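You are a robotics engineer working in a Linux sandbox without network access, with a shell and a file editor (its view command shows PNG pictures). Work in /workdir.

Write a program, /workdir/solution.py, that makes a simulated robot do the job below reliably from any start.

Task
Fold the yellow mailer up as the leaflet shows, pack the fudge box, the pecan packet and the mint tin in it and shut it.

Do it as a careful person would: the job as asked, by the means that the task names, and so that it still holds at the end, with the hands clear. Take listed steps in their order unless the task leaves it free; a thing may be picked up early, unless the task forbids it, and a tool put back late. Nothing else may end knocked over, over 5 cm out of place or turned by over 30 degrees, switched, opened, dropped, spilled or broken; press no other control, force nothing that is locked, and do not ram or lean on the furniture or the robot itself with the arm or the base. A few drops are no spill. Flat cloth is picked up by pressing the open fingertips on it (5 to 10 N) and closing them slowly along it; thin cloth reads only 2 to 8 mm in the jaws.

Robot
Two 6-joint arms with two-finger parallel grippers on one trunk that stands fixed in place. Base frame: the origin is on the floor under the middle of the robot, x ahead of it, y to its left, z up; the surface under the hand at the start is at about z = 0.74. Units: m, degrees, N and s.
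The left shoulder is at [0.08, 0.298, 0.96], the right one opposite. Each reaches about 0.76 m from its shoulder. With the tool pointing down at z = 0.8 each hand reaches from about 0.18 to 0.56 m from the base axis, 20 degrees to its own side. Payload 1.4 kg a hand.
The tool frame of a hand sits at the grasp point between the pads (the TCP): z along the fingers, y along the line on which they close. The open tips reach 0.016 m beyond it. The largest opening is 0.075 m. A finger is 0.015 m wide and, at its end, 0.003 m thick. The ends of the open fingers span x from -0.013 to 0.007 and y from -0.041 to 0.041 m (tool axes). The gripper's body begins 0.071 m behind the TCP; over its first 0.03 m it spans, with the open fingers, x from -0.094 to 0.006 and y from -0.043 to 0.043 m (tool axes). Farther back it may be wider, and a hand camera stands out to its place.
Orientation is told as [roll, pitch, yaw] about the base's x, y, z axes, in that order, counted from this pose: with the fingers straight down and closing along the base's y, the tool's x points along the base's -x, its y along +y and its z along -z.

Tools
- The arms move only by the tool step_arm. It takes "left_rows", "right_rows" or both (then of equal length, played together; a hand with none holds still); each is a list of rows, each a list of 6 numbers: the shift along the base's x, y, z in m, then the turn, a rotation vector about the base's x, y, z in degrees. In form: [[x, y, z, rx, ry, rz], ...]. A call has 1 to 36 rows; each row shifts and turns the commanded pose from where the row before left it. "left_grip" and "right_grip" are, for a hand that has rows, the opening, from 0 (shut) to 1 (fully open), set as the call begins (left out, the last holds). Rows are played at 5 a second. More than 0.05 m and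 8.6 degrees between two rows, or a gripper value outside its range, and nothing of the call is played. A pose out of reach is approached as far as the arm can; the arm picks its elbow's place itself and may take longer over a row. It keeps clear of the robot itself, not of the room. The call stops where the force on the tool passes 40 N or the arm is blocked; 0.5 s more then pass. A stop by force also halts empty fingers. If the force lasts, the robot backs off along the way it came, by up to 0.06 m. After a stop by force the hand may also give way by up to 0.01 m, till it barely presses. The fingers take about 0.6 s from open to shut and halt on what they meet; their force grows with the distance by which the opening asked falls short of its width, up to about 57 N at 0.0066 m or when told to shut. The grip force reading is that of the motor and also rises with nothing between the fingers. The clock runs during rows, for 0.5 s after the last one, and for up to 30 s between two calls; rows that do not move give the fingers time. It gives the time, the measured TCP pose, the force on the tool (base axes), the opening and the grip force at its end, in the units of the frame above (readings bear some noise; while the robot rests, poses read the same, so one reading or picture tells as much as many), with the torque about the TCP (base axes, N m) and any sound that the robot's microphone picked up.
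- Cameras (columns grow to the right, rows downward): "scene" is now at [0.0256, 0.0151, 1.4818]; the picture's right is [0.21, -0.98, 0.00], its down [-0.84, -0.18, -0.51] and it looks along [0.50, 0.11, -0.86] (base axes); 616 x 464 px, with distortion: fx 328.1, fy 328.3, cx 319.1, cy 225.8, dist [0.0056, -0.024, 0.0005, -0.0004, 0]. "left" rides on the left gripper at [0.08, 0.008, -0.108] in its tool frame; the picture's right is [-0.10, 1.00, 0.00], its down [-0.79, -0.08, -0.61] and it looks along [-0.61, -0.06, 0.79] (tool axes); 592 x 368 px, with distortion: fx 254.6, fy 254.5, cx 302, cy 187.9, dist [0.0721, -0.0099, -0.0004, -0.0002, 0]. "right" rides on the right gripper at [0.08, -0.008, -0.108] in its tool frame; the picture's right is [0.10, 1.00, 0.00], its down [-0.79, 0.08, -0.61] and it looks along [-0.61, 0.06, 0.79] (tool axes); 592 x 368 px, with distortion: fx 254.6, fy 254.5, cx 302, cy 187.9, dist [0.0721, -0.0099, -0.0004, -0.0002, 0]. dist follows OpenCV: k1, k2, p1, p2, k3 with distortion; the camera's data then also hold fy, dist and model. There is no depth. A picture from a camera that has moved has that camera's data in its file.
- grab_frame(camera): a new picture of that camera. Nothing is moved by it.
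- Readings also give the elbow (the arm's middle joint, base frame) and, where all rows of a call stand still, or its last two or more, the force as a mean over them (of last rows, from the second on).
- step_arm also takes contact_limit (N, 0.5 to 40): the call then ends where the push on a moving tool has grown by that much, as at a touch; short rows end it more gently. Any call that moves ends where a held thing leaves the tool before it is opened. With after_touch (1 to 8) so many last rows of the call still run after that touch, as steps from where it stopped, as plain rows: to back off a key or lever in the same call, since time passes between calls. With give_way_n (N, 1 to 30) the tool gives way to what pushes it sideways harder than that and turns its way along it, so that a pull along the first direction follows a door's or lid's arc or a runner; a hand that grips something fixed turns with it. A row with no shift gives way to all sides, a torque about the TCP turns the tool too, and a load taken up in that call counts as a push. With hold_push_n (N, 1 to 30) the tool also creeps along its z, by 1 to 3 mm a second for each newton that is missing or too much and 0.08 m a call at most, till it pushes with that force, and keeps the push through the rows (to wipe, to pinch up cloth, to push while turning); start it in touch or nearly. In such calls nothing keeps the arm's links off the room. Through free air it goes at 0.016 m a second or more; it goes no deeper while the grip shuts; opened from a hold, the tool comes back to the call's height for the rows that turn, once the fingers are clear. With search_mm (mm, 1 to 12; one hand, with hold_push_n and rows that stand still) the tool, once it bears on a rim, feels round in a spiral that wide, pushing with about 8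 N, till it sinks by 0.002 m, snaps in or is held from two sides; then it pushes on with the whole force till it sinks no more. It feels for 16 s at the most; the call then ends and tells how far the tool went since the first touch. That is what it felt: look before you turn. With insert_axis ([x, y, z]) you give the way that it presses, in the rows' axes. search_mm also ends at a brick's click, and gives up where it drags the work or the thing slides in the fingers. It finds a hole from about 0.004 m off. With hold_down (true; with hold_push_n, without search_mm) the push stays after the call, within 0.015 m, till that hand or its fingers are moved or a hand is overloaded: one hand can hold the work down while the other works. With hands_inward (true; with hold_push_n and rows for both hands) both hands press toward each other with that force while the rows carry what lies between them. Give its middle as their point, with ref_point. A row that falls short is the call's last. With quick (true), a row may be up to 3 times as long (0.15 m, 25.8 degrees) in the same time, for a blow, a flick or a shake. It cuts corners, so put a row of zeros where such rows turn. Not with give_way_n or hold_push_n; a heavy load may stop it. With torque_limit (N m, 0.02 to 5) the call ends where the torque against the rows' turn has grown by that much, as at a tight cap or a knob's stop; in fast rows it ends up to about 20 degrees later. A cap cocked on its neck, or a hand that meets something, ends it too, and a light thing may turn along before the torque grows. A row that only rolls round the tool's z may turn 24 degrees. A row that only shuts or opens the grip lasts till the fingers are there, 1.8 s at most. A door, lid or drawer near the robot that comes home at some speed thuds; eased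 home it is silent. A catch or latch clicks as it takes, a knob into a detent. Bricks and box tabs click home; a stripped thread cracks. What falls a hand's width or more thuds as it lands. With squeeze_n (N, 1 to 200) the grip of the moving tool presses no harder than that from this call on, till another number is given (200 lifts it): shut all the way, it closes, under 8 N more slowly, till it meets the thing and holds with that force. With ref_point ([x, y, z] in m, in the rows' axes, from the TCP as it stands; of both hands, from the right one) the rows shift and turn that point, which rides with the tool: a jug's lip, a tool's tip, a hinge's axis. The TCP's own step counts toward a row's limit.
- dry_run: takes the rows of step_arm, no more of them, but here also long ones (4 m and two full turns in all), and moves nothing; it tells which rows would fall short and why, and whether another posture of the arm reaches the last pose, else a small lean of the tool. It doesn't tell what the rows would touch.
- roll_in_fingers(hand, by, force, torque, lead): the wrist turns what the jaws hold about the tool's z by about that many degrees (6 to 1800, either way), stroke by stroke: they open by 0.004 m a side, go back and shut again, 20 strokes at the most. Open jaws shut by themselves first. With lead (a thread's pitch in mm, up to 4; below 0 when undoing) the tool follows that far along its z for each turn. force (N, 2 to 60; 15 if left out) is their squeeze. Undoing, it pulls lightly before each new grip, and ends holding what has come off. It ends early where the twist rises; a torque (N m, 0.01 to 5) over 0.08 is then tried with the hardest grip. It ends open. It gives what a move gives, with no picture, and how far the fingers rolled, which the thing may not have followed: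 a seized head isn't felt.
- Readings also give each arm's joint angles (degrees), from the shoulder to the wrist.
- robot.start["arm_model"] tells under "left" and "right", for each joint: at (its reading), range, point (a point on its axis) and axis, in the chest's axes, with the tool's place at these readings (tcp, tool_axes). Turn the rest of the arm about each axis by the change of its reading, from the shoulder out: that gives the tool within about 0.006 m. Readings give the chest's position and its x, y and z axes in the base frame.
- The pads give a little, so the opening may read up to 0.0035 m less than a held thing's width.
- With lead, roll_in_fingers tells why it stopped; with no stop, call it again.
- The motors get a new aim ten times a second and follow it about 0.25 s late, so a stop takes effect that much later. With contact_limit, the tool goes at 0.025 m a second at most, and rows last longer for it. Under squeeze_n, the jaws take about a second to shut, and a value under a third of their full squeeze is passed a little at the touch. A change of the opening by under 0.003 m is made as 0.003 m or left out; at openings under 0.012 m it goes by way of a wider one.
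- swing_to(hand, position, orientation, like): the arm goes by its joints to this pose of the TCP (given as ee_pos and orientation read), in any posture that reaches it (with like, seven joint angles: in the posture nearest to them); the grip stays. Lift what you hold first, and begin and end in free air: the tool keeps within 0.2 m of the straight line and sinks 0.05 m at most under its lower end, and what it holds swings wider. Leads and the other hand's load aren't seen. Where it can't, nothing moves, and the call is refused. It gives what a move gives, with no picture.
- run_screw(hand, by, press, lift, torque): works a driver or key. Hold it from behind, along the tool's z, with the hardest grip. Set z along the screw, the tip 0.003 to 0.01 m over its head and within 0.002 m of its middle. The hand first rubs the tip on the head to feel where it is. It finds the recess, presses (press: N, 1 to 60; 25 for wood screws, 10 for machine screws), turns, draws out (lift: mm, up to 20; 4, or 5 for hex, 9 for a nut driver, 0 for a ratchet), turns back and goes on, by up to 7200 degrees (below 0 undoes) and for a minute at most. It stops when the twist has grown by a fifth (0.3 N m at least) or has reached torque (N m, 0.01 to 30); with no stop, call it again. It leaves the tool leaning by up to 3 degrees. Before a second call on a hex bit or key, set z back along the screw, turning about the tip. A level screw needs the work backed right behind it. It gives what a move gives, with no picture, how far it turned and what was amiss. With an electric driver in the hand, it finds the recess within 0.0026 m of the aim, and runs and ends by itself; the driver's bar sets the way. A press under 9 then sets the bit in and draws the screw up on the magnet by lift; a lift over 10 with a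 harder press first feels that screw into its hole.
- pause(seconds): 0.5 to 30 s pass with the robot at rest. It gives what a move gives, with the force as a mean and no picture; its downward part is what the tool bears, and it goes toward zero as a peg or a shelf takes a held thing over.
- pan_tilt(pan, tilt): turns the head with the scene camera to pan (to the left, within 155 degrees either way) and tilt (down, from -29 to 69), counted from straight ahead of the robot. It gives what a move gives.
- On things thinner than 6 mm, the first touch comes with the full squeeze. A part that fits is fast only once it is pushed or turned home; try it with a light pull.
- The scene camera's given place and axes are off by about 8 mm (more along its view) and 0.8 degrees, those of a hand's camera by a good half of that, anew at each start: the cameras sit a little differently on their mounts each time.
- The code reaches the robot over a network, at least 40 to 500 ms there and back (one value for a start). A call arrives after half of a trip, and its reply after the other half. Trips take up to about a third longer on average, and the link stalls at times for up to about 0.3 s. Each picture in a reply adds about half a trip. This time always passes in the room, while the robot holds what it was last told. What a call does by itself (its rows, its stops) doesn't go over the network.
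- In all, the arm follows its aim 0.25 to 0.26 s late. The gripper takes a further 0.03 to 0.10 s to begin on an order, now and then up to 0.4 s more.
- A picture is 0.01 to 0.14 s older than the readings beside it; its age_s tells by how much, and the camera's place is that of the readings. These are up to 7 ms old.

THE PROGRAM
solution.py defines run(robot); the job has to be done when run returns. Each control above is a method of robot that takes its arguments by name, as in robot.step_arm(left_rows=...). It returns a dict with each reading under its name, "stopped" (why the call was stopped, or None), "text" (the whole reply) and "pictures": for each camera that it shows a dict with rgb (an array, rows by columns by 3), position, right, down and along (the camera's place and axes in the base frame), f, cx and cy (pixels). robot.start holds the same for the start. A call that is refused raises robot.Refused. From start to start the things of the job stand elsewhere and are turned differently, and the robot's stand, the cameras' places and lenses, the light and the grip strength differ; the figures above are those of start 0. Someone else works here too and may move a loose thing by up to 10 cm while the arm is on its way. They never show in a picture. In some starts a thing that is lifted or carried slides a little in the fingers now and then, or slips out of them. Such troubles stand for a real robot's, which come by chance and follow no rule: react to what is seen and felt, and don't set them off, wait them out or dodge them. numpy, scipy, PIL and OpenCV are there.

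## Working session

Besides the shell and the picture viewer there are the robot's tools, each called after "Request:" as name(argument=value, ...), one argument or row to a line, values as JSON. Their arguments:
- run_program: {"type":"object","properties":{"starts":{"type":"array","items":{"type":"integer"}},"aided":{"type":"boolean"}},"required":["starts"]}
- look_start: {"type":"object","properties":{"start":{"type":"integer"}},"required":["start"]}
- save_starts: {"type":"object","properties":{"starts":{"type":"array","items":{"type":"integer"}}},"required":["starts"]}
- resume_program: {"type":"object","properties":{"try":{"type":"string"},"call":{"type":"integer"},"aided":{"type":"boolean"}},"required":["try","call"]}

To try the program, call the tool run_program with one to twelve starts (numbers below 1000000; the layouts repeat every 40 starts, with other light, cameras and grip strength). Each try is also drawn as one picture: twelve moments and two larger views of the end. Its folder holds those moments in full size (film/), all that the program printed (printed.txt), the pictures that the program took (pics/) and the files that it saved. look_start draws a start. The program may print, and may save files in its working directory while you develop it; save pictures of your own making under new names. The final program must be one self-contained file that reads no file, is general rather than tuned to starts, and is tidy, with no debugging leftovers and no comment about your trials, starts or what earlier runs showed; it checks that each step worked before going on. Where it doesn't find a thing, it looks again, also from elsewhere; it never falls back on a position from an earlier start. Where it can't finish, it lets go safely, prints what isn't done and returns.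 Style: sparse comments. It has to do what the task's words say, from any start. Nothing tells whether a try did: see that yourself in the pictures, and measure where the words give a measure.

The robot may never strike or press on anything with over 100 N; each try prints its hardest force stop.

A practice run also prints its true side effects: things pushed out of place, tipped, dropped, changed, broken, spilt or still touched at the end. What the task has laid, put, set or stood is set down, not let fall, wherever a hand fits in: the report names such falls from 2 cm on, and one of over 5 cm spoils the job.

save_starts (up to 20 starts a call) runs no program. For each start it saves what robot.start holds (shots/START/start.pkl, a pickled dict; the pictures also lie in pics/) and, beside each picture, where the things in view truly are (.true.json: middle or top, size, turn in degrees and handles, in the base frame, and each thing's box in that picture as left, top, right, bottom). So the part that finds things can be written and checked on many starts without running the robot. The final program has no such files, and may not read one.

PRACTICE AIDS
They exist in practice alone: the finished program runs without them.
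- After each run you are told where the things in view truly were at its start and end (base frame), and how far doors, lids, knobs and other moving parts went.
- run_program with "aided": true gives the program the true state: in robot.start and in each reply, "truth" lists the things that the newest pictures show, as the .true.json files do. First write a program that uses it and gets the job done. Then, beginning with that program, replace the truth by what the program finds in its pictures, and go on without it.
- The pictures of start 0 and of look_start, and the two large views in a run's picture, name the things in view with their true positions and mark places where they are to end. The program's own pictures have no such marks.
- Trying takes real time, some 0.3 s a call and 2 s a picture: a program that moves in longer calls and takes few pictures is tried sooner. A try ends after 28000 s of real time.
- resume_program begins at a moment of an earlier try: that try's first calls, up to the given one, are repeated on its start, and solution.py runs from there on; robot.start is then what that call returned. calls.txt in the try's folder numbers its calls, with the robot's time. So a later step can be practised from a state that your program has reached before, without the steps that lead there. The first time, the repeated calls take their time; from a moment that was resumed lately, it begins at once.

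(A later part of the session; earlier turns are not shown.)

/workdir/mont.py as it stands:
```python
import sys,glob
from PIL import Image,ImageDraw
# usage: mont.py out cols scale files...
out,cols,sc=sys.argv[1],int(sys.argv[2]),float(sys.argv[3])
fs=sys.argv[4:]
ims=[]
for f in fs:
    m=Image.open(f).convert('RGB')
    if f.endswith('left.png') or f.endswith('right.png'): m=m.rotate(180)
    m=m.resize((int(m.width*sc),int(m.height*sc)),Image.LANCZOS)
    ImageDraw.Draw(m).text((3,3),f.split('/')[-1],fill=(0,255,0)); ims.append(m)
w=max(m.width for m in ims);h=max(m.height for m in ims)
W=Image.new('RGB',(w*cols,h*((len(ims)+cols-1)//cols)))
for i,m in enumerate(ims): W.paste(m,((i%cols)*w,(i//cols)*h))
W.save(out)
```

```bash
cd /workdir; cat pack.py
```

```text
from steps import *

LEAN = 33


def grasp(middle, yaw, lean):
    """The grip across an item whose underside has this middle; the hand leans along it, toward yaw."""
    along = slope(0, yaw)
    return middle + (.006 + .0065 * abs(sin(lean))) * Z - .005 * sin(lean) * along, hand_axes(Z * cos(lean) + along * sin(lean), along)


class Packer(Folder):
    def views(self):
        yield self.look('scene')
        for (x, y, z, pitch), hand in product(((.24, .42, .9, 15), (.26, .2, .92, 15), (.45, .36, .98, -15)), HANDS):
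            self.hover(hand, np.array([x, -SIGN[hand] * y, z]), turn(Y, pitch) @ DOWN, 0, 0)
            view = self.look(hand)
            self.away(hand)
            yield view

    def spot(self, *names):
        """Where these items lie on the table: the middle of the underside and the turn."""
        found = {}
        for view in self.views():
            for name in set(names) - set(found):
                _, middle, yaw = find_item(view, name, (.47, 0), (340, 620), range(0, 180, 12), 3)
                fits = {other: find_item(view, other, middle, 6, yaw + np.arange(-10, 11, 2), 1) for other in ITEMS}
                self.seen_item(name, *fits[name])
                if fits[name][0] >= max(1.15, *[fit[0] for fit in fits.values()]):
                    found[name] = fits[name][1:]
            if len(found) == len(names):
                self.items.update(found)
                return
        raise Trouble(f'the {min(set(names) - set(found))} is not in sight')

    def grasp_room(self, hand, middle, yaw, lean):
        tip, R = grasp(middle, yaw, lean)
        return self.arm[hand].margin([(tip, R), (tip + .035 * Z, R), (tip - .06 * R[:, 2] + .02 * Z, R)])

    def gap(self, name, place):
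        return min([np.linalg.norm(middle - place) for other, (middle, _) in self.items.items() if other != name], default=1)

    def plan_grasp(self, name, leans):
        middle, yaw = self.items[name]
        if self.gap(name, middle) < .085:
            return None
        hands = HANDS if middle[1] > 0 else HANDS[::-1]
        for need in (10, 8 if LEAN in leans else 3):
            for hand in hands[:1 + (abs(middle[1]) < .1)]:
                for lean in leans:
                    room, best = max((self.grasp_room(hand, middle, a, lean), a) for a in (yaw, yaw + 180))
                    if room > need and (name, lean) not in self.shunned:
                        return hand, best, lean

    def pick(self, name, hand, yaw, lean):
        middle = self.items[name][0]
        tip, R = grasp(middle, yaw, lean)
        self.hover(hand, tip, R, .075, .02 * Z - .06 * R[:, 2])
        self.move(hand, (None,))
        score, middle, yaw = find_item(self.look(hand), name, middle, 20, yaw + np.arange(-24, 25, 2), 1)
        self.seen_item(name, score, middle, yaw)
        if score < 1:
            raise Moved(f'the {name} is not where it was')
        tip, R = grasp(middle, yaw, lean)
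        self.follow(hand, [(tip - gap * R[:, 2], R, 0 * Z) for gap in (.04, .03, .022, 0)])
        self.move(hand, (None,), grip=0, squeeze_n=15, hold=6)
        self.say('grip', hand)
        self.check_load(hand, name)
        self.loaded = True
        self.move(hand, (tip + .032 * Z,), step=.02)

    def check_load(self, hand, name):
        if abs(self.width(hand) - MM * ITEMS[name][1]) > .006:
            raise Trouble(f'the {name} is not in the fingers')

    def set_down(self, hand, name, middle, yaw, lean):
        tip, R = grasp(middle, yaw, lean)
        self.move(hand, (tip + .01 * Z, R), (tip - .002 * Z,), (None, None, -2 * Z), step=.01, hold=1)
        self.say('set', hand)
        self.check_load(hand, name)
        if self.tip(hand)[2] > tip[2] + .009:
            return False
        self.loaded = False
        self.move(hand, (tip, R, 0 * Z), grip=(ITEMS[name][1] + 16) / 75, squeeze_n=200, hold=3)
        return True

    def clearance(self, middle):
        """How far a place is to the side of the room that the mailer needs where it lies and where it is turned."""
        if self.angles['front'] > 25:
            return np.linalg.norm(middle - self.t) - .25
        blank = self.t + self.outline() @ self.R.T
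        return min(np.linalg.norm(middle[:2] - (.38, 0)) - .36, np.linalg.norm((blank - middle)[:, :2], axis=1).min() - .09, abs(middle[1]) - .24)

    def berth(self, name, hand, lean):
        """A free place at that hand's side, where it can set the item down now and take it for packing later."""
        places = [np.array([x, -SIGN[hand] * y, TABLE]) for x in np.arange(self.edge + .06, min(self.foot[:, 0].min() - .07, .55), .02) for y in np.arange(.26, .47, .02)]
        places = [p for p in places if self.gap(name, p) > .105]
        places.sort(key=lambda p: np.linalg.norm(p - self.items[name][0]) - 8 * min(self.clearance(p), .02))
        for later, now in ((14, 12), (14, 4), (8, 3)):
            for place in places:
                for yaw in 180 + SIGN[hand] * np.array([20, 45]):
                    if self.grasp_room(hand, place, yaw, LEAN) > later and self.grasp_room(hand, place, yaw, lean) > now:
                        return place, yaw
        raise Trouble(f'there is no room for the {name}')

    def rake(self, name):
        """Draws an item that no hand can grip toward where one can, clear of the others."""
        middle = self.items[name][0]
        goal = np.array([self.inland(.4), np.copysign(.3, middle[1]), TABLE])
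        ways = [length * slope(0, heading) for length in (.05, .08, .11) for heading in range(0, 360, 20)]
        way = min(ways, key=lambda way: np.linalg.norm(middle + way - goal) - 2 * sum(min(self.gap(name, middle + way * u), .105) for u in (.5, 1)))
        self.draw(middle + MM * ITEMS[name][2] * Z, way)

    def park(self, name):
        for _ in range(4):
            plan = self.plan_grasp(name, (0, 12, 24, -15, -30))
            if plan:
                break
            self.rake(name)
            self.shunned.clear()
            self.spot(name)
        else:
            raise Trouble(f'the {name} is out of reach')
        hand, _, lean = plan
        place, yaw = self.berth(name, hand, lean)
        try:
            self.pick(name, *plan)
        except OutOfReach:
            self.shunned.add((name, lean))
            raise
        self.play({hand: self.glide(hand, *grasp(place + .032 * Z, yaw, lean))})
        if not self.set_down(hand, name, place, yaw, lean):
            raise Trouble(f'the {name} does not come down')
        self.lift(hand, .08 * Z)
        self.away(hand)
        self.items[name] = place, yaw

    def clear_table(self):
        self.locate()
        self.spot(*ITEMS)
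        for name in sorted(ITEMS, key=lambda name: self.clearance(self.items[name][0])):
            middle = self.items[name][0]
            if self.clearance(middle) < -.01 and self.clearance(self.berth(name, LEFT if middle[1] > 0 else RIGHT, 0)[0]) > self.clearance(middle) + .02:
                self.park(name)
                self.locate()

    def packed(self, name, floor):
        view = self.look('scene')
        fit = find_item(view, name, self.t, (26, 60), range(0, 180, 10), 2, TABLE + MM * floor)
        self.seen_item(name, *fit)
        centre = view.grid(self.point(LEFT, 0, 8, 0), 15, 3, TABLE + MM * (floor + ITEMS[name][2]))[1]
        return fit[0] > .2 and (view.sample(view.share, centre) < .42).mean() > .25

    def lay_in(self, name, floor):
        self.spot(name)
        if not self.plan_grasp(name, [LEAN]) or self.clearance(self.items[name][0]) < 0:
            self.park(name)
            self.spot(name)
        plan = self.plan_grasp(name, [LEAN])
        if not plan:
            raise Trouble(f'the {name} does not lie as it should')
        hand, aim = plan[0], (105 - ITEMS[name][0]) / 4
        self.pick(name, *plan)
        self.locate()

        def at(x, y, z):
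            return grasp(self.point(hand, x, y, z), self.yaw() - 90, LEAN)
        self.play({hand: self.glide(hand, *at(240, -20, 32))})
        self.move(hand, at(170, -20, 38), at(150, -20, 82), at(20, -20, 82), at(0, -5, 82))
        for y in (aim, aim + 8, aim - 8):
            self.move(hand, (*at(0, y, 78), 0 * Z), step=.01, hold=1)
            self.say('over', hand)
            if self.set_down(hand, name, self.point(hand, 0, 13, floor), self.yaw() - 90, LEAN):
                break
        else:
            raise Trouble(f'the {name} does not come down')
        self.move(hand, at(0, 0, floor + 30), at(0, -20, 90), at(160, -30, 110), step=.025)
        self.away(hand)

    def pack(self, name, floor):
        """Lays an item into the box, on what lies there, with its underside so many mm above the table."""
        if not self.packed(name, floor):
            self.centre()
            self.lay_in(name, floor)
            self.locate()
            if not self.packed(name, floor):
                raise Trouble(f'the {name} is not in the box')
        del self.items[name]
```

```bash
cd /workdir; ls runs/119_start1017/pics | grep png | awk -F_ '$1>=380 && $1<=450' | tr '\n' ' '; P=runs/119_start1017/pics; python3 mont.py tmp/m.png 3 1 $P/404_scene.png $P/405_scene.png $P/410_left.png $P/417_scene.png $P/425_scene.png $P/426_scene.png; cat job.py
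```

```text
382_scene.png 383_scene.png 384_scene.png 388_left.png 395_scene.png 403_scene.png 404_scene.png 405_scene.png 406_scene.png 410_left.png 417_scene.png 425_scene.png 426_scene.png 427_scene.png 428_scene.png 432_right.png 439_scene.png 447_scene.png 448_scene.png 450_scene.png from pack import *


def wing_grip(hand, bent, lid, lean=54):
    s = SIGN[hand]
    R, t = fold({'back': 89, 'lid': lid, hand + ' wing': bent})[hand + ' wing']
    return MM * (t + R @ [120 * s, 186, 0]), hand_axes(R @ (s * X * cos(lean) + Y * sin(lean)), -R @ Y), R[:, 2]


def outside(panel, x, depth, lid, flap=0):
    """A point on the outer face of the lid or its flap, so far from the crease, and the way into that face."""
    R, t = fold({'back': 89, 'lid': lid, 'flap': flap})[panel]
    return MM * (t + R @ [x, PANELS[panel][1][1] + depth, -2.5]), R[:, 2]


class Job(Packer):
    def __init__(self, robot):
        super().__init__(robot)
        self.holder, self.items, self.shunned, self.left_to_do = None, {}, set(), []

    def both(self, ways, hold=0, step=.03, **options):
        self.play({h: self.trace(h, way, step) for h, way in ways.items()}, hold, **options)

    def leave_wing(self, hand, width):
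        self.move(hand, (None, None, 0 * Z), grip=width / .075, hold=3)
        tip, R = self.arm[hand].place()
        tip = tip - .035 * R[:, 2]
        self.move(hand, (tip,), (tip + self.vector(hand, .06, .005, .01),), (self.point(hand, 200, -50, 150), self.axes(hand, 45, -50)), step=.02)

    def fold_wings(self):
        """Folds both wings in, brings the lid down till they are in the box, and creases it."""
        def wing(hand, bent, lid):
            tip, R, inward = wing_grip(hand, bent, lid)
            if hand == LEFT and bent > 55:
                R = turn(unit(np.cross(inward, -R[:, 2])), (bent - 55) * .68) @ R
                tip = tip + .0085 * unit(R[:, 1] * (R[:, 1] @ inward))
            return *self.placed((tip, R)), self.R @ inward * bent * .03 - 1.5 * Z

        def on_lid(lid, push):
            tip, inward = outside('flap', -20, 22, lid)
            return *self.placed((tip, hand_axes(slope(55, 180), -X))), push * self.R @ inward
        self.centre()
        start = [*[self.angles[h + ' wing'] for h in HANDS], self.angles['lid']]
        grips = {h: wing(h, start[k], start[2])[:2] for k, h in enumerate(HANDS)}
        self.approach(lambda: {h: self.swing(h, tip, R, -.06 * R[:, 2]) for h, (tip, R) in grips.items()}, left_grip=.5, right_grip=.5)
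        self.both({h: [grips[h]] for h in HANDS}, 1, .012)
        self.both({h: [(None,)] for h in HANDS}, 4, left_grip=0, right_grip=0, squeeze_n=200)
        self.say('pinched', *HANDS)
        for hand in HANDS:
            self.check_hold(hand, hand + ' wing')
        self.doubts.update({'left wing': 30, 'right wing': 30, 'lid': 20})
        for stages, options in (([start, (54, 54, 0)], {}), ([(56, 56, 0), (97, 93, 0)], {'left_grip': .02 / .075}), ([(97, 93, 0), (97, 93, 42)], {})):
            self.both({h: [wing(h, stage[k], stage[2]) for stage in between(stages, (5, 5, 3))] for k, h in enumerate(HANDS)}, 1, **options)
            self.say('folded', *HANDS)
        self.press(RIGHT, 1.5)
        self.leave_wing(LEFT, .03)
        tip, R, inward = on_lid(40, 1)
        self.move(LEFT, (self.point(LEFT, 170, 0, 200), R), (tip - .025 * inward,), grip=0)
        self.move(LEFT, on_lid(40, 0), on_lid(43, 1), step=.008, hold=1)
        self.say('on', *HANDS)
        self.leave_wing(RIGHT, .018)
        self.move(LEFT, *[on_lid(lid, lid / 50) for lid in range(48, 89, 5)], on_lid(88, 2.5), hold=2)
        self.say('down', LEFT)
        self.move(LEFT, *[on_lid(lid, 0) for lid in range(83, 30, -7)], (self.point(LEFT, 150, 0, 200),))
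        self.expect('lid', 62, 5)
        for hand in HANDS:
            self.expect(hand + ' wing', 88, 30)
        self.away()
        self.locate()
        self.say('wings')
        for hand in HANDS:
            if self.angles[hand + ' wing'] < 55:
                raise Trouble(f'the {hand} wing is not in the box')
            self.expect(hand + ' wing', 88)

    def brace(self):
        """Plants the left fingertips on the table behind the box, as a stop for it."""
        tip, R = self.placed((MM * np.array([30, 87, 3]), hand_axes(slope(50, 182), -X)))
        self.hover(LEFT, tip, R, 0, self.vector(LEFT, -.006, .02, .1))
        self.move(LEFT, (tip + self.vector(LEFT, -.006, .012, .022), R), (tip + self.vector(LEFT, -.006, -.005, .02),), step=.015)
        self.move(LEFT, (tip,), *[(None, None, -push * Z) for push in range(1, 6)], (None, None, -12 * Z), step=.004, hold=1)
        self.say('planted', LEFT)
        self.move(LEFT, (None, None, self.vector(LEFT, 0, -2, -15)), hold=1)
        self.holder = LEFT

    def see_lid(self):
        """Finds the angles of the lid and its flap from the side."""
        tip, R = vantage(self.point(RIGHT, 40, -20, 70), self.vector(RIGHT, *slope(70, 0)), self.vector(RIGHT, 1, 0, 0), .14)
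        corner = self.point(RIGHT, 135, -130, 170)
        self.play({RIGHT: self.glide(RIGHT, corner, R)})
        self.move(RIGHT, (tip,), grip=1, hold=1)
        self.settle(RIGHT)
        view = self.look(RIGHT)
        self.move(RIGHT, (corner,))
        view.hide_hand(view.tip, view.tool, self.width(RIGHT))
        evidence, box = view.evidence(), Shape(view, self.t, self.yaw(), self.angles)
        fits = [box.changed(angles={'lid': lid, 'flap': flap}).slid(evidence, 16) for lid in range(24, 93, 4) for flap in range(0, 111, 10)]
        shape = max(fits, key=lambda fit: fit[0])[1]
        shape = shape.fitted(shape.angles, {'lid': 3, 'flap': 6})
        share = shape.score(evidence) / (evidence[cv2.dilate(shape.mask(), np.ones((61, 61))) > 0] > 0).sum()
        self.note('lid', shape.angles['lid'], shape.angles['flap'], self.R.T @ (shape.t - self.t) * 1000, shape.yaw - self.yaw(), share)
        self.say('looked')
        for panel in ('lid', 'flap'):
            self.expect(panel, shape.angles[panel], 15)
        if share < .65 or apart(shape, self.t, self.yaw()) > 35:
            raise Moved('the box has moved')
        self.t = self.t + self.R[:, 1] * ((shape.t - self.t) @ self.R[:, 1])
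        return self.angles['lid'], self.angles['flap']

    def in_front(self, y, z, push=0, down=0):
        return self.point(RIGHT, -12, y, z), self.axes(RIGHT, 47, -44, (-1, -.5, 0)), self.vector(RIGHT, 0, push, -down)

    def on_flap(self, lid, flap, push=0):
        """The right fingertips on the flap's outer face, pushing into it."""
        _, y, z = outside('flap', 0, 43, lid, flap)[0] / MM
        return self.in_front(y + 3 * cos(lid + flap), z + 1, -push * cos(lid + flap), push * sin(lid + flap))

    def bend_flap(self):
        """Bends the flat flap by pressing it down over the front wall."""
        lid = self.angles['lid']
        self.hover(RIGHT, *self.on_flap(lid, -15)[:2], 0, .03 * Z)
        self.move(RIGHT, *[self.on_flap(*stage) for stage in between([(lid, -15, 0), (lid, 0, 1), (86, 0, 1.5), (86, 20, 3.5), (84, 60, 5.5)], (4, 7, 2))], hold=1)
        self.say('bent', *HANDS)
        self.move(RIGHT, self.in_front(-110, 75), self.in_front(-135, 100), step=.015)
        self.expect('lid', 68)
        self.expect('flap', 21)

    def crease_flap(self):
        """Catches the flap's edge on the back of the fingers and pushes it well in, which leaves it bent by half and the lid high."""
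        _, y, z = outside('flap', 0, 58, self.angles['lid'], self.angles['flap'])[0] / MM
        z -= 24
        self.hover(RIGHT, *self.in_front(y - 26, z)[:2], 0, self.vector(RIGHT, .02, -.01, .05))
        self.move(RIGHT, self.in_front(y - 26, z), self.in_front(y - 8, z), step=.015)
        self.say('before', RIGHT)
        stages = between([(y - 8, z, 0), (y - 4, z - 3, 3), (max(y, -100), 64, 6), (-78, 64, 6), (-64, 72, 5), (-54, 73, 5)], (7, 10, 3))
        self.follow(RIGHT, [self.in_front(*stage) for stage in stages])
        self.move(RIGHT, self.in_front(-73, 92, 3), self.in_front(-85, 116), self.in_front(-120, 125), step=.008)

    def astride(self, y, z, push=0, down=0, roll=21):
        """Open jaws over the flap's crease, placed by the fingertip that is in front."""
        across = np.array([0, cos(roll), sin(roll)])
        R = hand_axes(self.R @ (np.cross(X, across) * cos(32) + X * sin(32)), self.R @ X)
        return self.point(RIGHT, *([18, y + 1, z + 4] + 27 * across)), R, self.vector(RIGHT, 0, push, -down)

    def tuck_flap(self):
        """One finger pushes the bent flap in over the front wall while the other brings the lid down."""
        def on_face(lid, flap, push=0, depth=44):
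            return self.astride(*outside('flap', 0, depth, lid, flap)[0][1:] / MM, push, push / 2)
        lid, flap = self.angles['lid'], self.angles['flap']
        self.hover(RIGHT, *on_face(lid, flap - 25)[:2], .054, self.vector(RIGHT, .01, -.01, .03))
        self.move(RIGHT, on_face(lid, flap - 25), on_face(lid, flap - 8), step=.01)
        self.say('before', RIGHT)
        stages = between([(lid, flap - 8, 0, 44), (lid + 2, flap + 15, 1, 43), (50, 92, 3, 38), (51, 116, 3.5, 36)], (4, 10, 5, 5))
        inside = (-37, 88, 3.5, 2), (-39, 81, 3.5, 2.5), (-41, 77, 3.5, 3.5), (-45, 75, 3, 6), (-50, 74, 2, 8, 15), (-55, 74, 1, 8, 8)
        self.follow(RIGHT, [*[on_face(*stage) for stage in stages], *[self.astride(*stage) for stage in inside]])
        self.lift(RIGHT, self.vector(RIGHT, .008, -.008, .015), self.vector(RIGHT, .06, -.035, .085))

    def press_lid(self):
        at = self.in_front
        self.hover(RIGHT, *at(-28, 135)[:2], 0, 0)
        self.move(RIGHT, at(-30, 100, 0, 2), at(-34, 70, 0, 5), at(-34, 70, 0, 12), step=.008, hold=3)
        self.say('shut', *HANDS)
        down = self.tip(RIGHT)[2] < TABLE + .071
        self.lift(RIGHT, .01 * Z, .07 * Z)
        return down

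    def shut(self):
        self.brace()
        down = False
        for _ in range(12):
            lid, flap = self.see_lid()
            if down and lid > 80 and flap > 45:
                break
            step = self.press_lid if flap > (62 if lid > 76 else 80) else self.bend_flap if flap < 10 else self.tuck_flap if flap > 40 and lid < 61 else self.crease_flap
            down = step()
        else:
            raise Trouble('the flap does not go in')
        self.lift(LEFT, self.vector(LEFT, .03, .01, .1))
        self.holder = None
        self.away()

    def recover(self):
        """Sets down what a hand still carries, lets go of everything and takes the hands away."""
        low = [hand for hand in HANDS if self.tip(hand)[2] < .97]
        loaded, self.loaded, self.holder = self.loaded, False, None
        for hand in low:
            if loaded and self.width(hand) > .038 and self.reply[hand + '_gripper_force'] > 5:
                self.arm[hand].q = self.arm[hand].joints(self.reply)
                with suppress(Trouble):
                    self.move(hand, ([*self.tip(hand)[:2], TABLE + .008], None, 0 * Z), step=.005, contact_limit=8)
        self.withdraw(*low)
        self.away()

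    def insist(self, step, *args, tries=5):
        for attempt in range(tries):
            try:
                if attempt and step != self.survey:
                    self.locate()
                self.note('STEP', step.__name__, *args)
                return step(*args)
            except Trouble as trouble:
                self.note('TROUBLE', step.__name__, trouble, self.where())
                if attempt == tries - 1 or isinstance(trouble, Hopeless):
                    raise
                self.recover()

    def work(self):
        floors = 2 * HALF + np.cumsum([0] + [size[2] for size in ITEMS.values()])
        self.left_to_do = [
            ('find the mailer', self.survey),
            ('make room for it', self.clear_table),
            *[(f'raise the {wall} wall', self.raise_wall, wall) for wall in ('front', 'back')],
            *[(f'fold the {side} ears in', self.fold_ears, side) for side in HANDS],
            ('lock the left side', self.fold_left_side),
            ('lock the right side', self.fold_right_side),
            ('bring the box within reach', self.centre),
            *[(f'pack the {name}', self.pack, name, floor) for name, floor in zip(ITEMS, floors)],
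            ('fold the wings in', self.fold_wings),
            ('tuck the flap in and shut the lid', self.shut)]
        self.call('pan_tilt', pan=0, tilt=60)
        while self.left_to_do:
            self.insist(*self.left_to_do[0][1:])
            del self.left_to_do[0]


def run(robot):
    job = Job(robot)
    try:
        job.work()
    except Exception as trouble:
        with suppress(Trouble, robot.Refused):
            job.recover()
        print(f'Stopped: {trouble}. Not done: ' + ', '.join(step[0] for step in job.left_to_do) + '.')
    else:
        print('The mailer is folded, packed and shut.')
```

View /workdir/tmp/m.png

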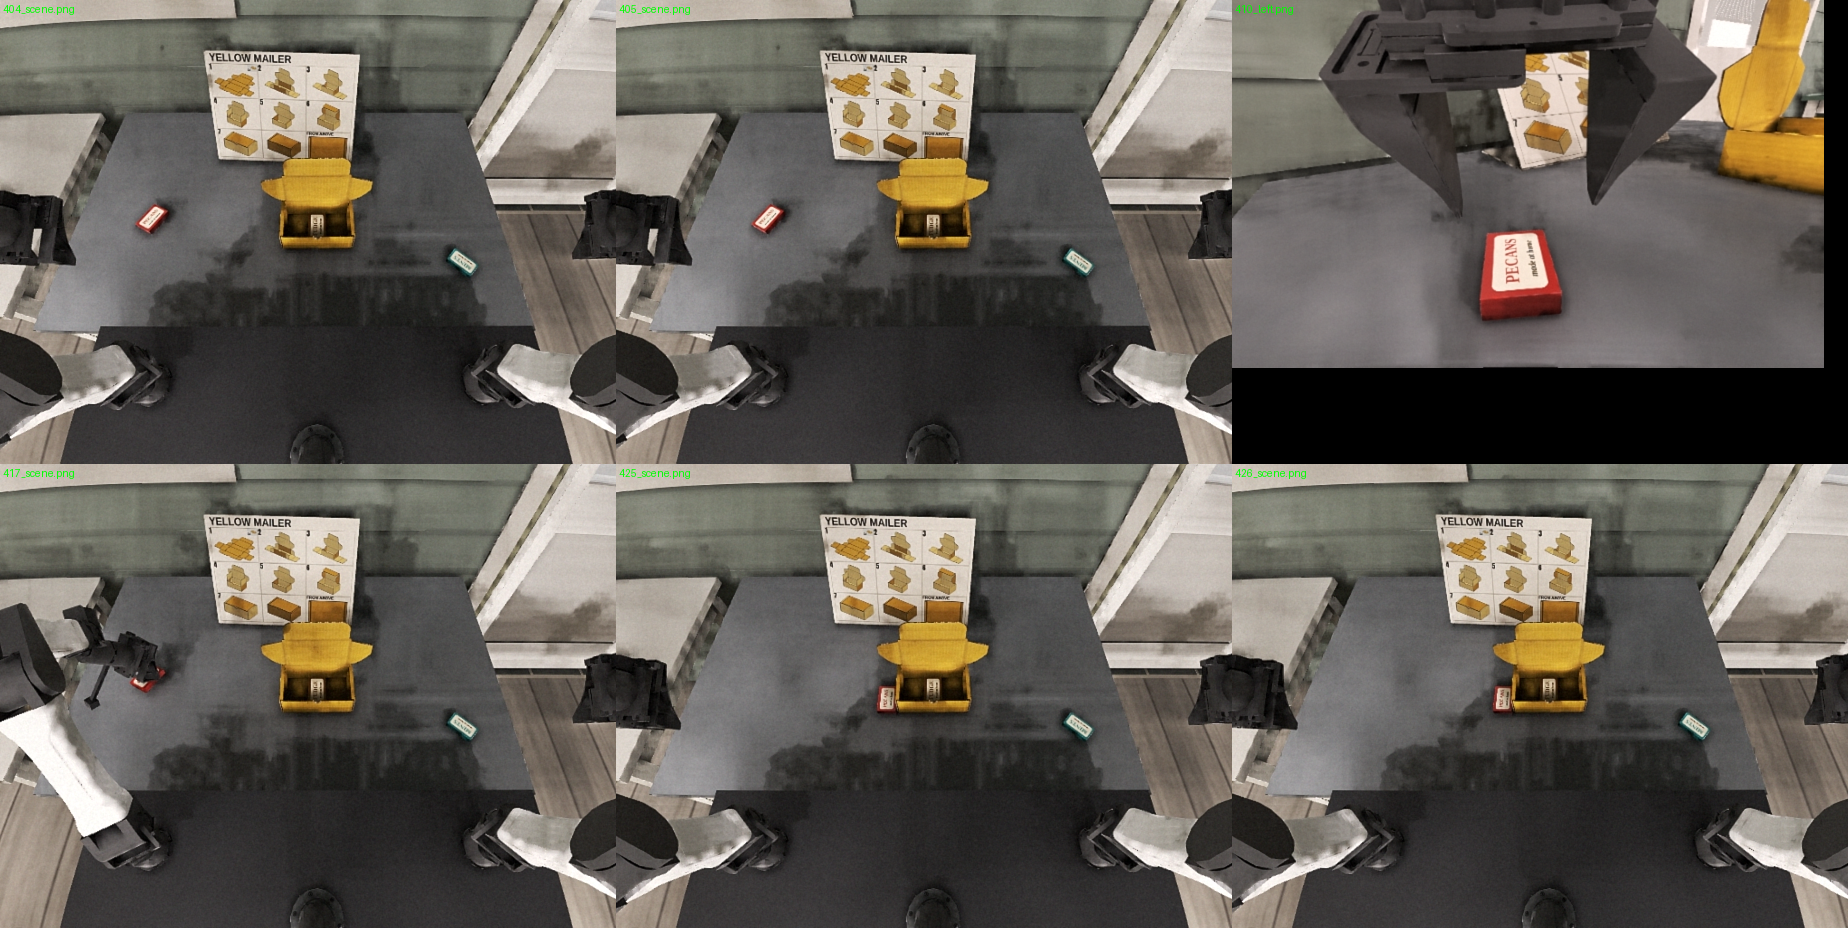

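```bash
cd /workdir; awk '$1+0>=405 && $1+0<=482' runs/119_start1017/calls.txt | cut -c1-220; head -5 runs/119_start1017/calls.txt; P=runs/119_start1017/pics; python3 mont.py tmp/m.png 3 1 $P/427_scene.png $P/432_right.png $P/439_scene.png $P/447_scene.png $P/450_scene.png $P/452_scene.png $P/456_right.png $P/462_scene.png $P/475_scene.png
```

```text
405 713.8 s step_arm
406 714.8 s step_arm
407 716.2 s step_arm
408 720.4 s step_arm
409 721.4 s step_arm
410 721.5 s grab_frame
411 724.4 s step_arm
412 727.2 s step_arm
413 728.4 s step_arm
414 730.7 s step_arm
415 732.1 s step_arm
416 734.9 s step_arm
417 737.6 s step_arm
418 737.6 s grab_frame
419 737.9 s grab_frame
420 738.8 s step_arm
421 738.9 s grab_frame
422 739.1 s grab_frame
423 739.3 s grab_frame
424 744.5 s step_arm
425 745.3 s swing_to
426 746.0 s step_arm
427 746.1 s grab_frame
428 747.4 s step_arm
429 748.8 s step_arm
430 749.8 s step_arm
431 751.0 s step_arm
432 755.3 s step_arm
433 755.5 s grab_frame
434 755.9 s grab_frame
435 758.9 s step_arm
436 759.7 s swing_to
437 761.3 s step_arm
438 764.7 s step_arm
439 766.1 s step_arm
440 767.5 s step_arm
441 769.6 s step_arm
442 770.6 s step_arm
443 772.2 s step_arm
444 773.2 s step_arm
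445 776.3 s step_arm
446 776.4 s grab_frame
447 776.7 s grab_frame
448 779.5 s step_arm
449 780.3 s swing_to
450 780.4 s grab_frame
451 782.5 s step_arm
452 785.3 s step_arm
453 786.0 s swing_to
454 786.1 s grab_frame
455 788.2 s step_arm
456 791.6 s step_arm
457 792.4 s swing_to
458 792.5 s grab_frame
459 794.9 s step_arm
460 798.2 s step_arm
461 799.0 s swing_to
462 799.1 s grab_frame
463 801.6 s step_arm
464 804.2 s step_arm
465 805.0 s swing_to
466 805.0 s grab_frame
467 807.1 s step_arm
468 809.7 s step_arm
469 810.5 s swing_to
470 810.6 s grab_frame
471 812.6 s step_arm
472 814.2 s step_arm
473 814.3 s grab_frame
474 814.6 s grab_frame
475 814.8 s grab_frame
476 819.9 s step_arm
477 820.7 s swing_to
478 821.5 s step_arm
479 821.6 s grab_frame
480 822.9 s step_arm
481 824.3 s step_arm
482 825.3 s step_arm
1 1.2 s pan_tilt
2 4.4 s step_arm
3 4.5 s grab_frame
4 7.9 s step_arm
5 8.0 s grab_frame
```

View /workdir/tmp/m.png

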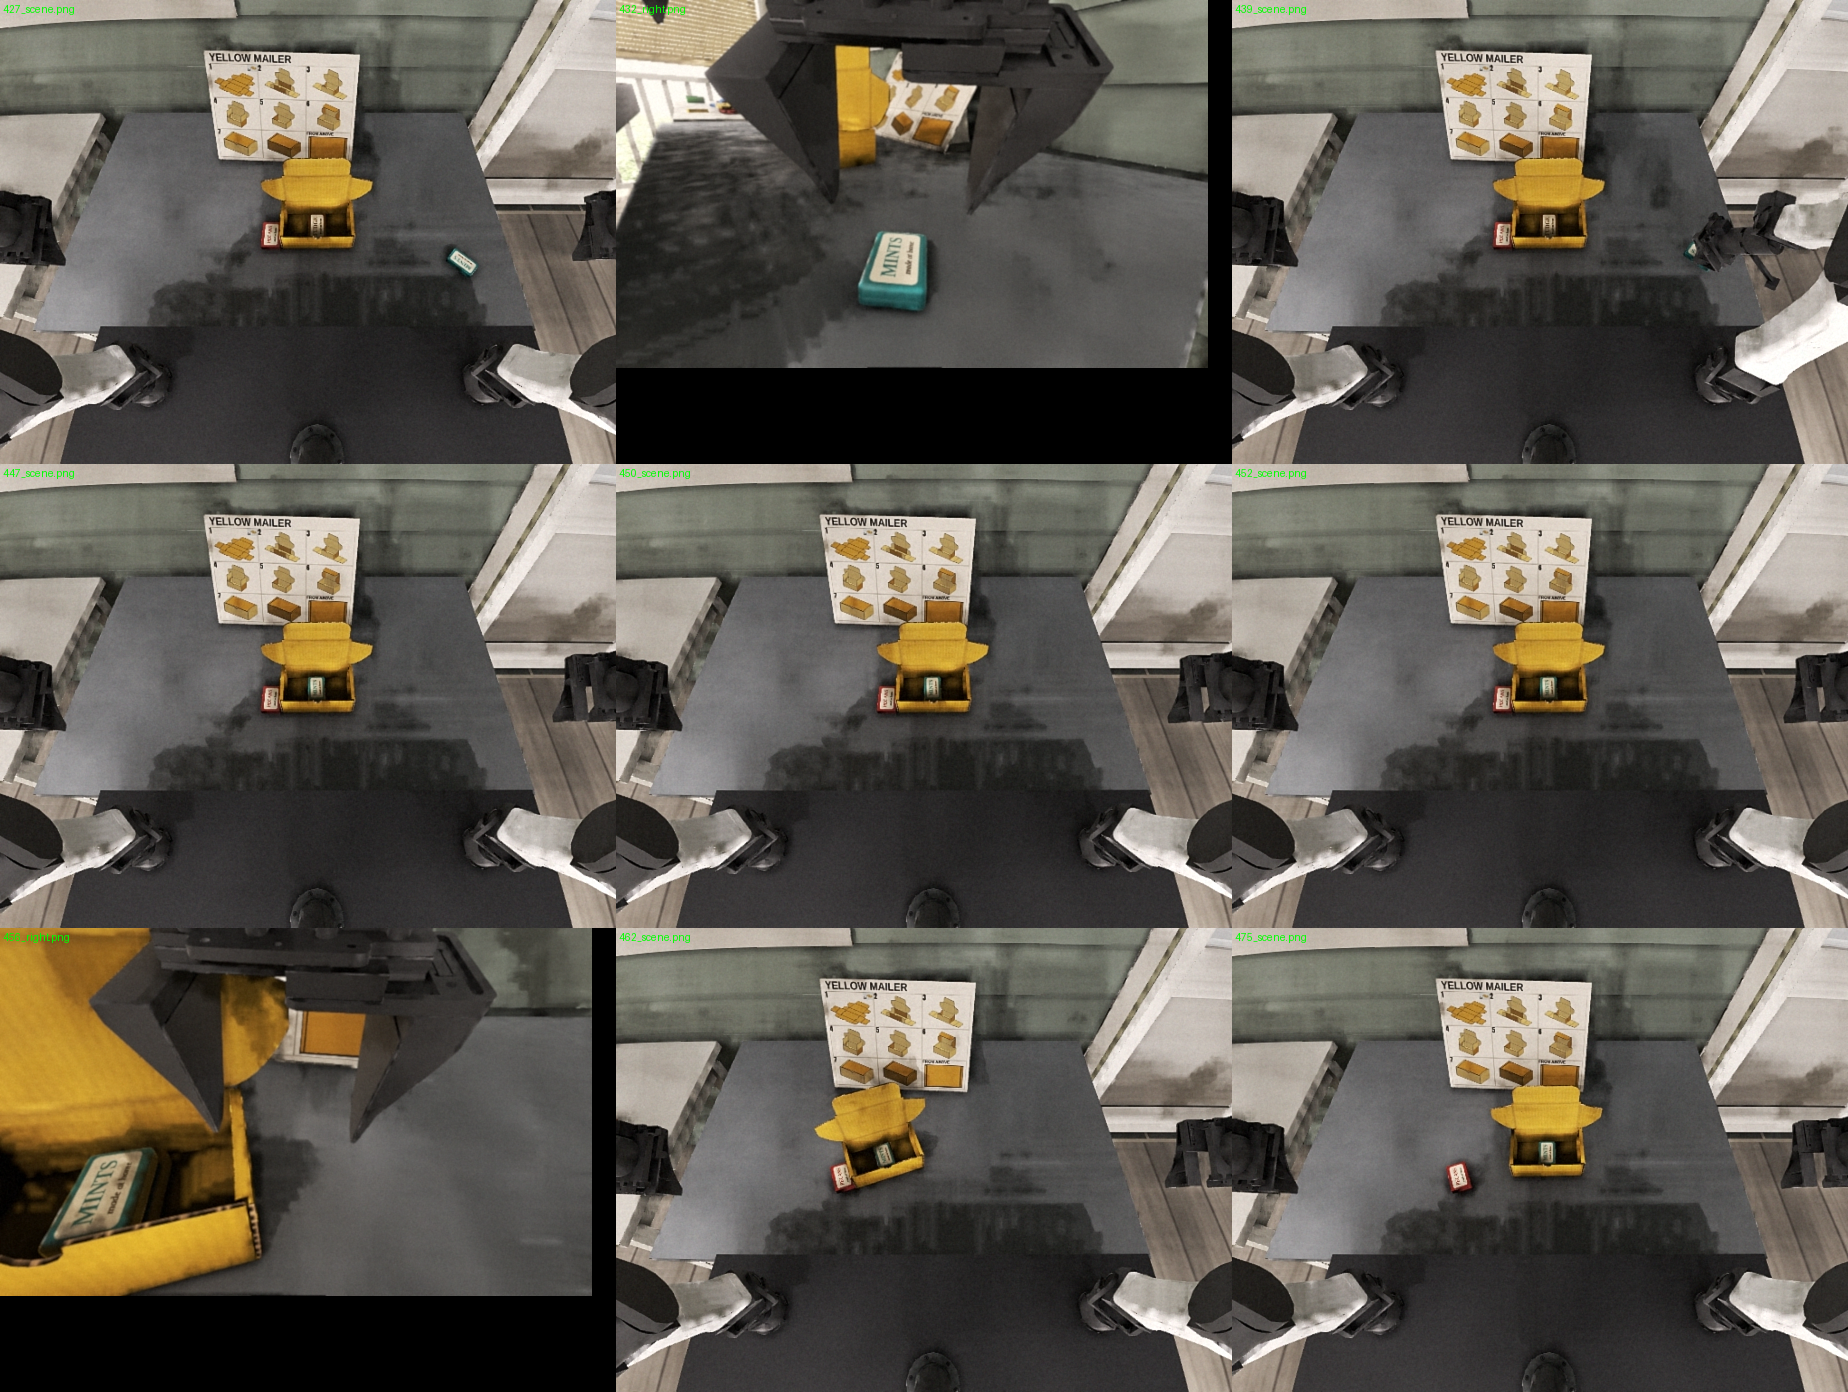

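```bash
cd /workdir; grep -n "def find_item" -B32 -A42 see.py; grep -n "def draw" -A22 steps.py sight.py core.py | cut -d- -f3- ; grep -n "def centre" -A16 steps.py sight.py | cut -d- -f3-; cat tmp/shut_wrap.py; cat full.py; grep -n "class View" -A40 see.py
```

```text
278-    def bend(shape):
279-        for name in loose:
280-            tries = [shape.changed(angles={name: a}) for a in np.arange(-2.5, 2.6, .25) * doubts[name] + expected[name] if -6 < a < 115]
281-            shape = max(tries, key=lambda s: s.score(evidence) - 12 * ((s.angles[name] - expected[name]) / doubts[name]) ** 2)
282-        return shape
283-    for yaws, reach in (([0], 4), (range(-12, 13, 4), 25), (range(-60, 61, 6), 60)):
284-        backs = expected['back'] + doubts['back'] * np.arange(-1.5, 1.6, .75) if 'back' in loose else [expected['back']]
285-        shape = max((start.changed(0, a, {'back': back}).slid(evidence, reach) for a in yaws for back in backs), key=lambda found: found[0])[1]
286-        shape = bend(bend(shape).slid(evidence, 5)[1]).fitted(expected, doubts)
287-        best = max(best, (shape.score(evidence) / total, shape), key=lambda found: found[0])
288-        if best[0] > .9:
289-            break
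290-    return best[1], best[0]
291-
292-
293-def find_leaflet(view):
294-    """The two ends of the foot of the white board that stands behind the work, or None."""
295-    points, pixels = view.grid((.72, 0), (260, 620), 4, TABLE)
296-    white = np.log(view.sample(view.rgb.min(2), pixels) + 12)
297-    u, v = np.meshgrid(*[np.arange(-240, 241, 4)] * 2)
298-    best = 0, None
299-    for yaw in range(-24, 25, 2):
300-        depth, along = u * cos(yaw) + v * sin(yaw), v * cos(yaw) - u * sin(yaw)
301-        steps = [(abs(along - middle) < 45) * np.sign(depth) * (abs(depth) < 18) for middle in (-135, -45, 45, 135)]
302-        steps += [(abs(depth - 30) < 20) * np.sign(190 - end * along) * (abs(end * along - 190) < 30) * 1 for end in (-1, 1)]
303-        steps = np.array([cv2.filter2D(white, -1, np.float32(step / (step > 0).sum())) for step in steps])
304-        score = (steps[:4].min(0) + steps.mean(0)) * (abs(points[..., 1]) < .42)
305-        if score.max() > best[0]:
306-            best = score.max(), points[np.unravel_index(score.argmax(), score.shape)] + np.outer([-.19, .19], turn(Z, yaw)[:, 1])
307-    return best
308-
309-
310:def find_item(view, name, middle, reach, yaws, cell, floor=TABLE):
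311-    """The score, place and turn of the best white label in a rim of that item's colour."""
312-    length, width, height = ITEMS[name]
313-    points, pixels = view.grid(middle, np.add(reach, 48), cell, floor + MM * height)
314-    image = np.stack([view.sample(view.rgb[..., k], pixels) for k in (0, 1)], -1) + 5
315-    pale = np.log(image.min(2) + 7)
316-    u, v = np.meshgrid(*[cell * np.arange(-(48 // cell), 48 // cell + 1)] * 2)
317-    best, inner = (-np.inf,), (slice(48 // cell, -(48 // cell)),) * 2
318-    for yaw in yaws:
319-        a, b = u * cos(yaw) + v * sin(yaw), v * cos(yaw) - u * sin(yaw)
320-        sides = []
321-        for out, along in ((a - .435 * length, b / width), (-a - .435 * length, b / width), (b - .39 * width, a / length), (-b - .39 * width, a / length)):
322-            kernel = -out * np.exp(-out ** 2 / 14) * (abs(along) < .36)
323-            sides.append(cv2.filter2D(pale, -1, kernel / np.where(kernel > 0, kernel[kernel > 0].sum(), -kernel[kernel < 0].sum()))[inner])
324-        rim = cv2.filter2D(image, -1, np.float32(abs(np.maximum(abs(a) - .435 * length, abs(b) - .39 * width) - 4) < 4))[inner]
325-        redness = np.log(rim[..., 0] / rim[..., 1])
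326-        score = (np.mean(sides, 0) + np.min(sides, 0)) * (redness > REDNESS[name][0]) * (redness < REDNESS[name][1])
327-        k = np.unravel_index(score.argmax(), score.shape)
328-        best = max(best, (score[k], points[inner][k] - MM * height * Z, yaw), key=lambda found: found[0])
329-    return best
steps.py:313:    def draw(self, spot, way):
        """Presses the fingertips on something that lies on the table and draws it along."""
        hand, heading, plans = LEFT if spot[1] > 0 else RIGHT, np.degrees(np.arctan2(way[1], way[0])), []
        for lean, aside, camera in product((15, 30, 42, 55), (0, -35, 35), (90, -90)):
            R = hand_axes(slope(90 - lean, heading + aside), slope(0, heading + aside + camera))
            plans.append((min(self.arm[hand].margin([(spot, R), (spot + .03 * Z, R), (spot + way, R)]), 16) - lean / 25 - abs(aside) / 50, R))
        self.note('draw', max(p[0] for p in plans), np.argmax([p[0] for p in plans]))
        R = max(plans, key=lambda plan: plan[0])[1]
        self.hover(hand, spot, R, 0, .07 * Z + .03 * unit(way))
        self.move(hand, (spot + .02 * Z, R), (spot,), (None, None, -7 * Z), step=.01, hold=1)
        self.say('on', hand)
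        self.move(hand, (spot + way,), step=.01, hold=1)
        self.say('drawn', hand)
        self.lift(hand, .07 * Z)
        self.away(hand)

    def drag(self):
        way = np.r_[self.lane(.4, 0, self.lay()[2], self.outline())[:2] - self.t[:2], 0]
        self.draw(self.t + .003 * Z, way)
        self.t = self.t + .7 * way
        self.locate()

    def lead(self, wall):
steps.py:629:    def centre(self):
        """Slides the box, held by a side, to where its lid is in reach."""
        x, y, yaw = self.lay()
        if self.holder or abs(x - .45) > .015 or abs(y) > .025 or abs(yaw) > 7:
            hand = self.holder or (LEFT if y > 0 else RIGHT)
            if not self.holder:
                self.hold_side(hand)
            self.slide(hand)

    def slide(self, hand):
        tip, R = self.side_pose(hand, 90, 48)
        grip = self.R.T @ (tip - self.t), self.R.T @ R
        self.press(hand, 0)
        self.carry(hand, lambda: grip, [self.lay(), (.45, 0, 0)])
        self.release(hand, .03, .06)
        self.holder = None
        self.away(hand)
import sys; sys.path.insert(0,'/workdir')
from dbg import *
from job import *
class B(Dbg,Job):
    def go(self):
        self.shut()
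def run(robot):
    b=B(robot); b.dinit([('093_start0',421),('093_start3',494),('093_start7',423)]); b.guarded(b.go)
import sys; sys.path.insert(0,'/workdir')
from dbg import *
from job import *
class B(Dbg,Job): pass
def run(robot):
    b=B(robot); b.dinit(); b.guarded(b.work)
73:class View:
74-    """A picture with its camera."""
75-
76-    def __init__(self, picture):
77-        self.rgb = picture['rgb']
78-        self.p = np.array(picture['position'], float)
79-        self.R = Rotation.from_matrix(np.array([picture[k] for k in ('right', 'down', 'along')]).T).as_matrix()
80-        self.told = self.p, self.R
81-        self.K = np.array([[picture['f'], 0, picture['cx']], [0, picture.get('fy', picture['f']), picture['cy']], [0, 0, 1.]])
82-        self.dist = np.array(picture.get('dist', [0] * 5), float)
83-        r, g, b = np.moveaxis(self.rgb.astype(np.float32), 2, 0)
84-        self.yellow = np.minimum(r, 1.4 * g) - b
85-        self.share = self.yellow / (np.maximum(r, g) + 12)
86-        self.hidden = np.zeros(r.shape, np.uint8)
87-
88-    def project(self, points):
89-        c = (points - self.p) @ self.R
90-        x, y = np.moveaxis(c[..., :2] / np.maximum(c[..., 2:], .001), -1, 0)
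91-        k1, k2, p1, p2, k3 = self.dist
92-        r = np.minimum(x * x + y * y, 3)
93-        gain = 1 + r * (k1 + r * (k2 + r * k3))
94-        bent = np.stack([x * gain + 2 * p1 * x * y + p2 * (r + 2 * x * x), y * gain + 2 * p2 * x * y + p1 * (r + 2 * y * y)], -1)
95-        return np.clip(bent * np.diag(self.K)[:2] + self.K[:2, 2], -3000, 3000)
96-
97-    def on_plane(self, pixels, z):
98-        flat = cv2.undistortPoints(np.array(pixels, float).reshape(-1, 1, 2), self.K, self.dist).reshape(-1, 2)
99-        rays = np.c_[flat, np.ones(len(flat))] @ self.R.T
100-        return self.p + rays * (z - self.p[2]) / rays[:, 2:]
101-
102-    def sample(self, image, pixels, outside=0):
103-        return map_coordinates(image, [pixels[..., 1], pixels[..., 0]], order=1, cval=outside, output=np.float32)
104-
105-    def evidence(self):
106-        return np.float32(np.where(self.share > .42, 1, np.where(self.rgb.max(2) > 30, -1, 0)) * (self.hidden == 0))
107-
108-    def clear(self, pixels):
109-        return self.sample(self.hidden, pixels, 1) == 0
110-
111-    def grid(self, middle, reach, cell, z):
112-        """The points of a level grid about the middle, and their pixels; reach and cell are in mm."""
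113-        x, y = np.meshgrid(*[m + MM * cell * np.arange(-(r // cell), r // cell + 1) for m, r in zip(middle, reach * np.ones(2))])
```

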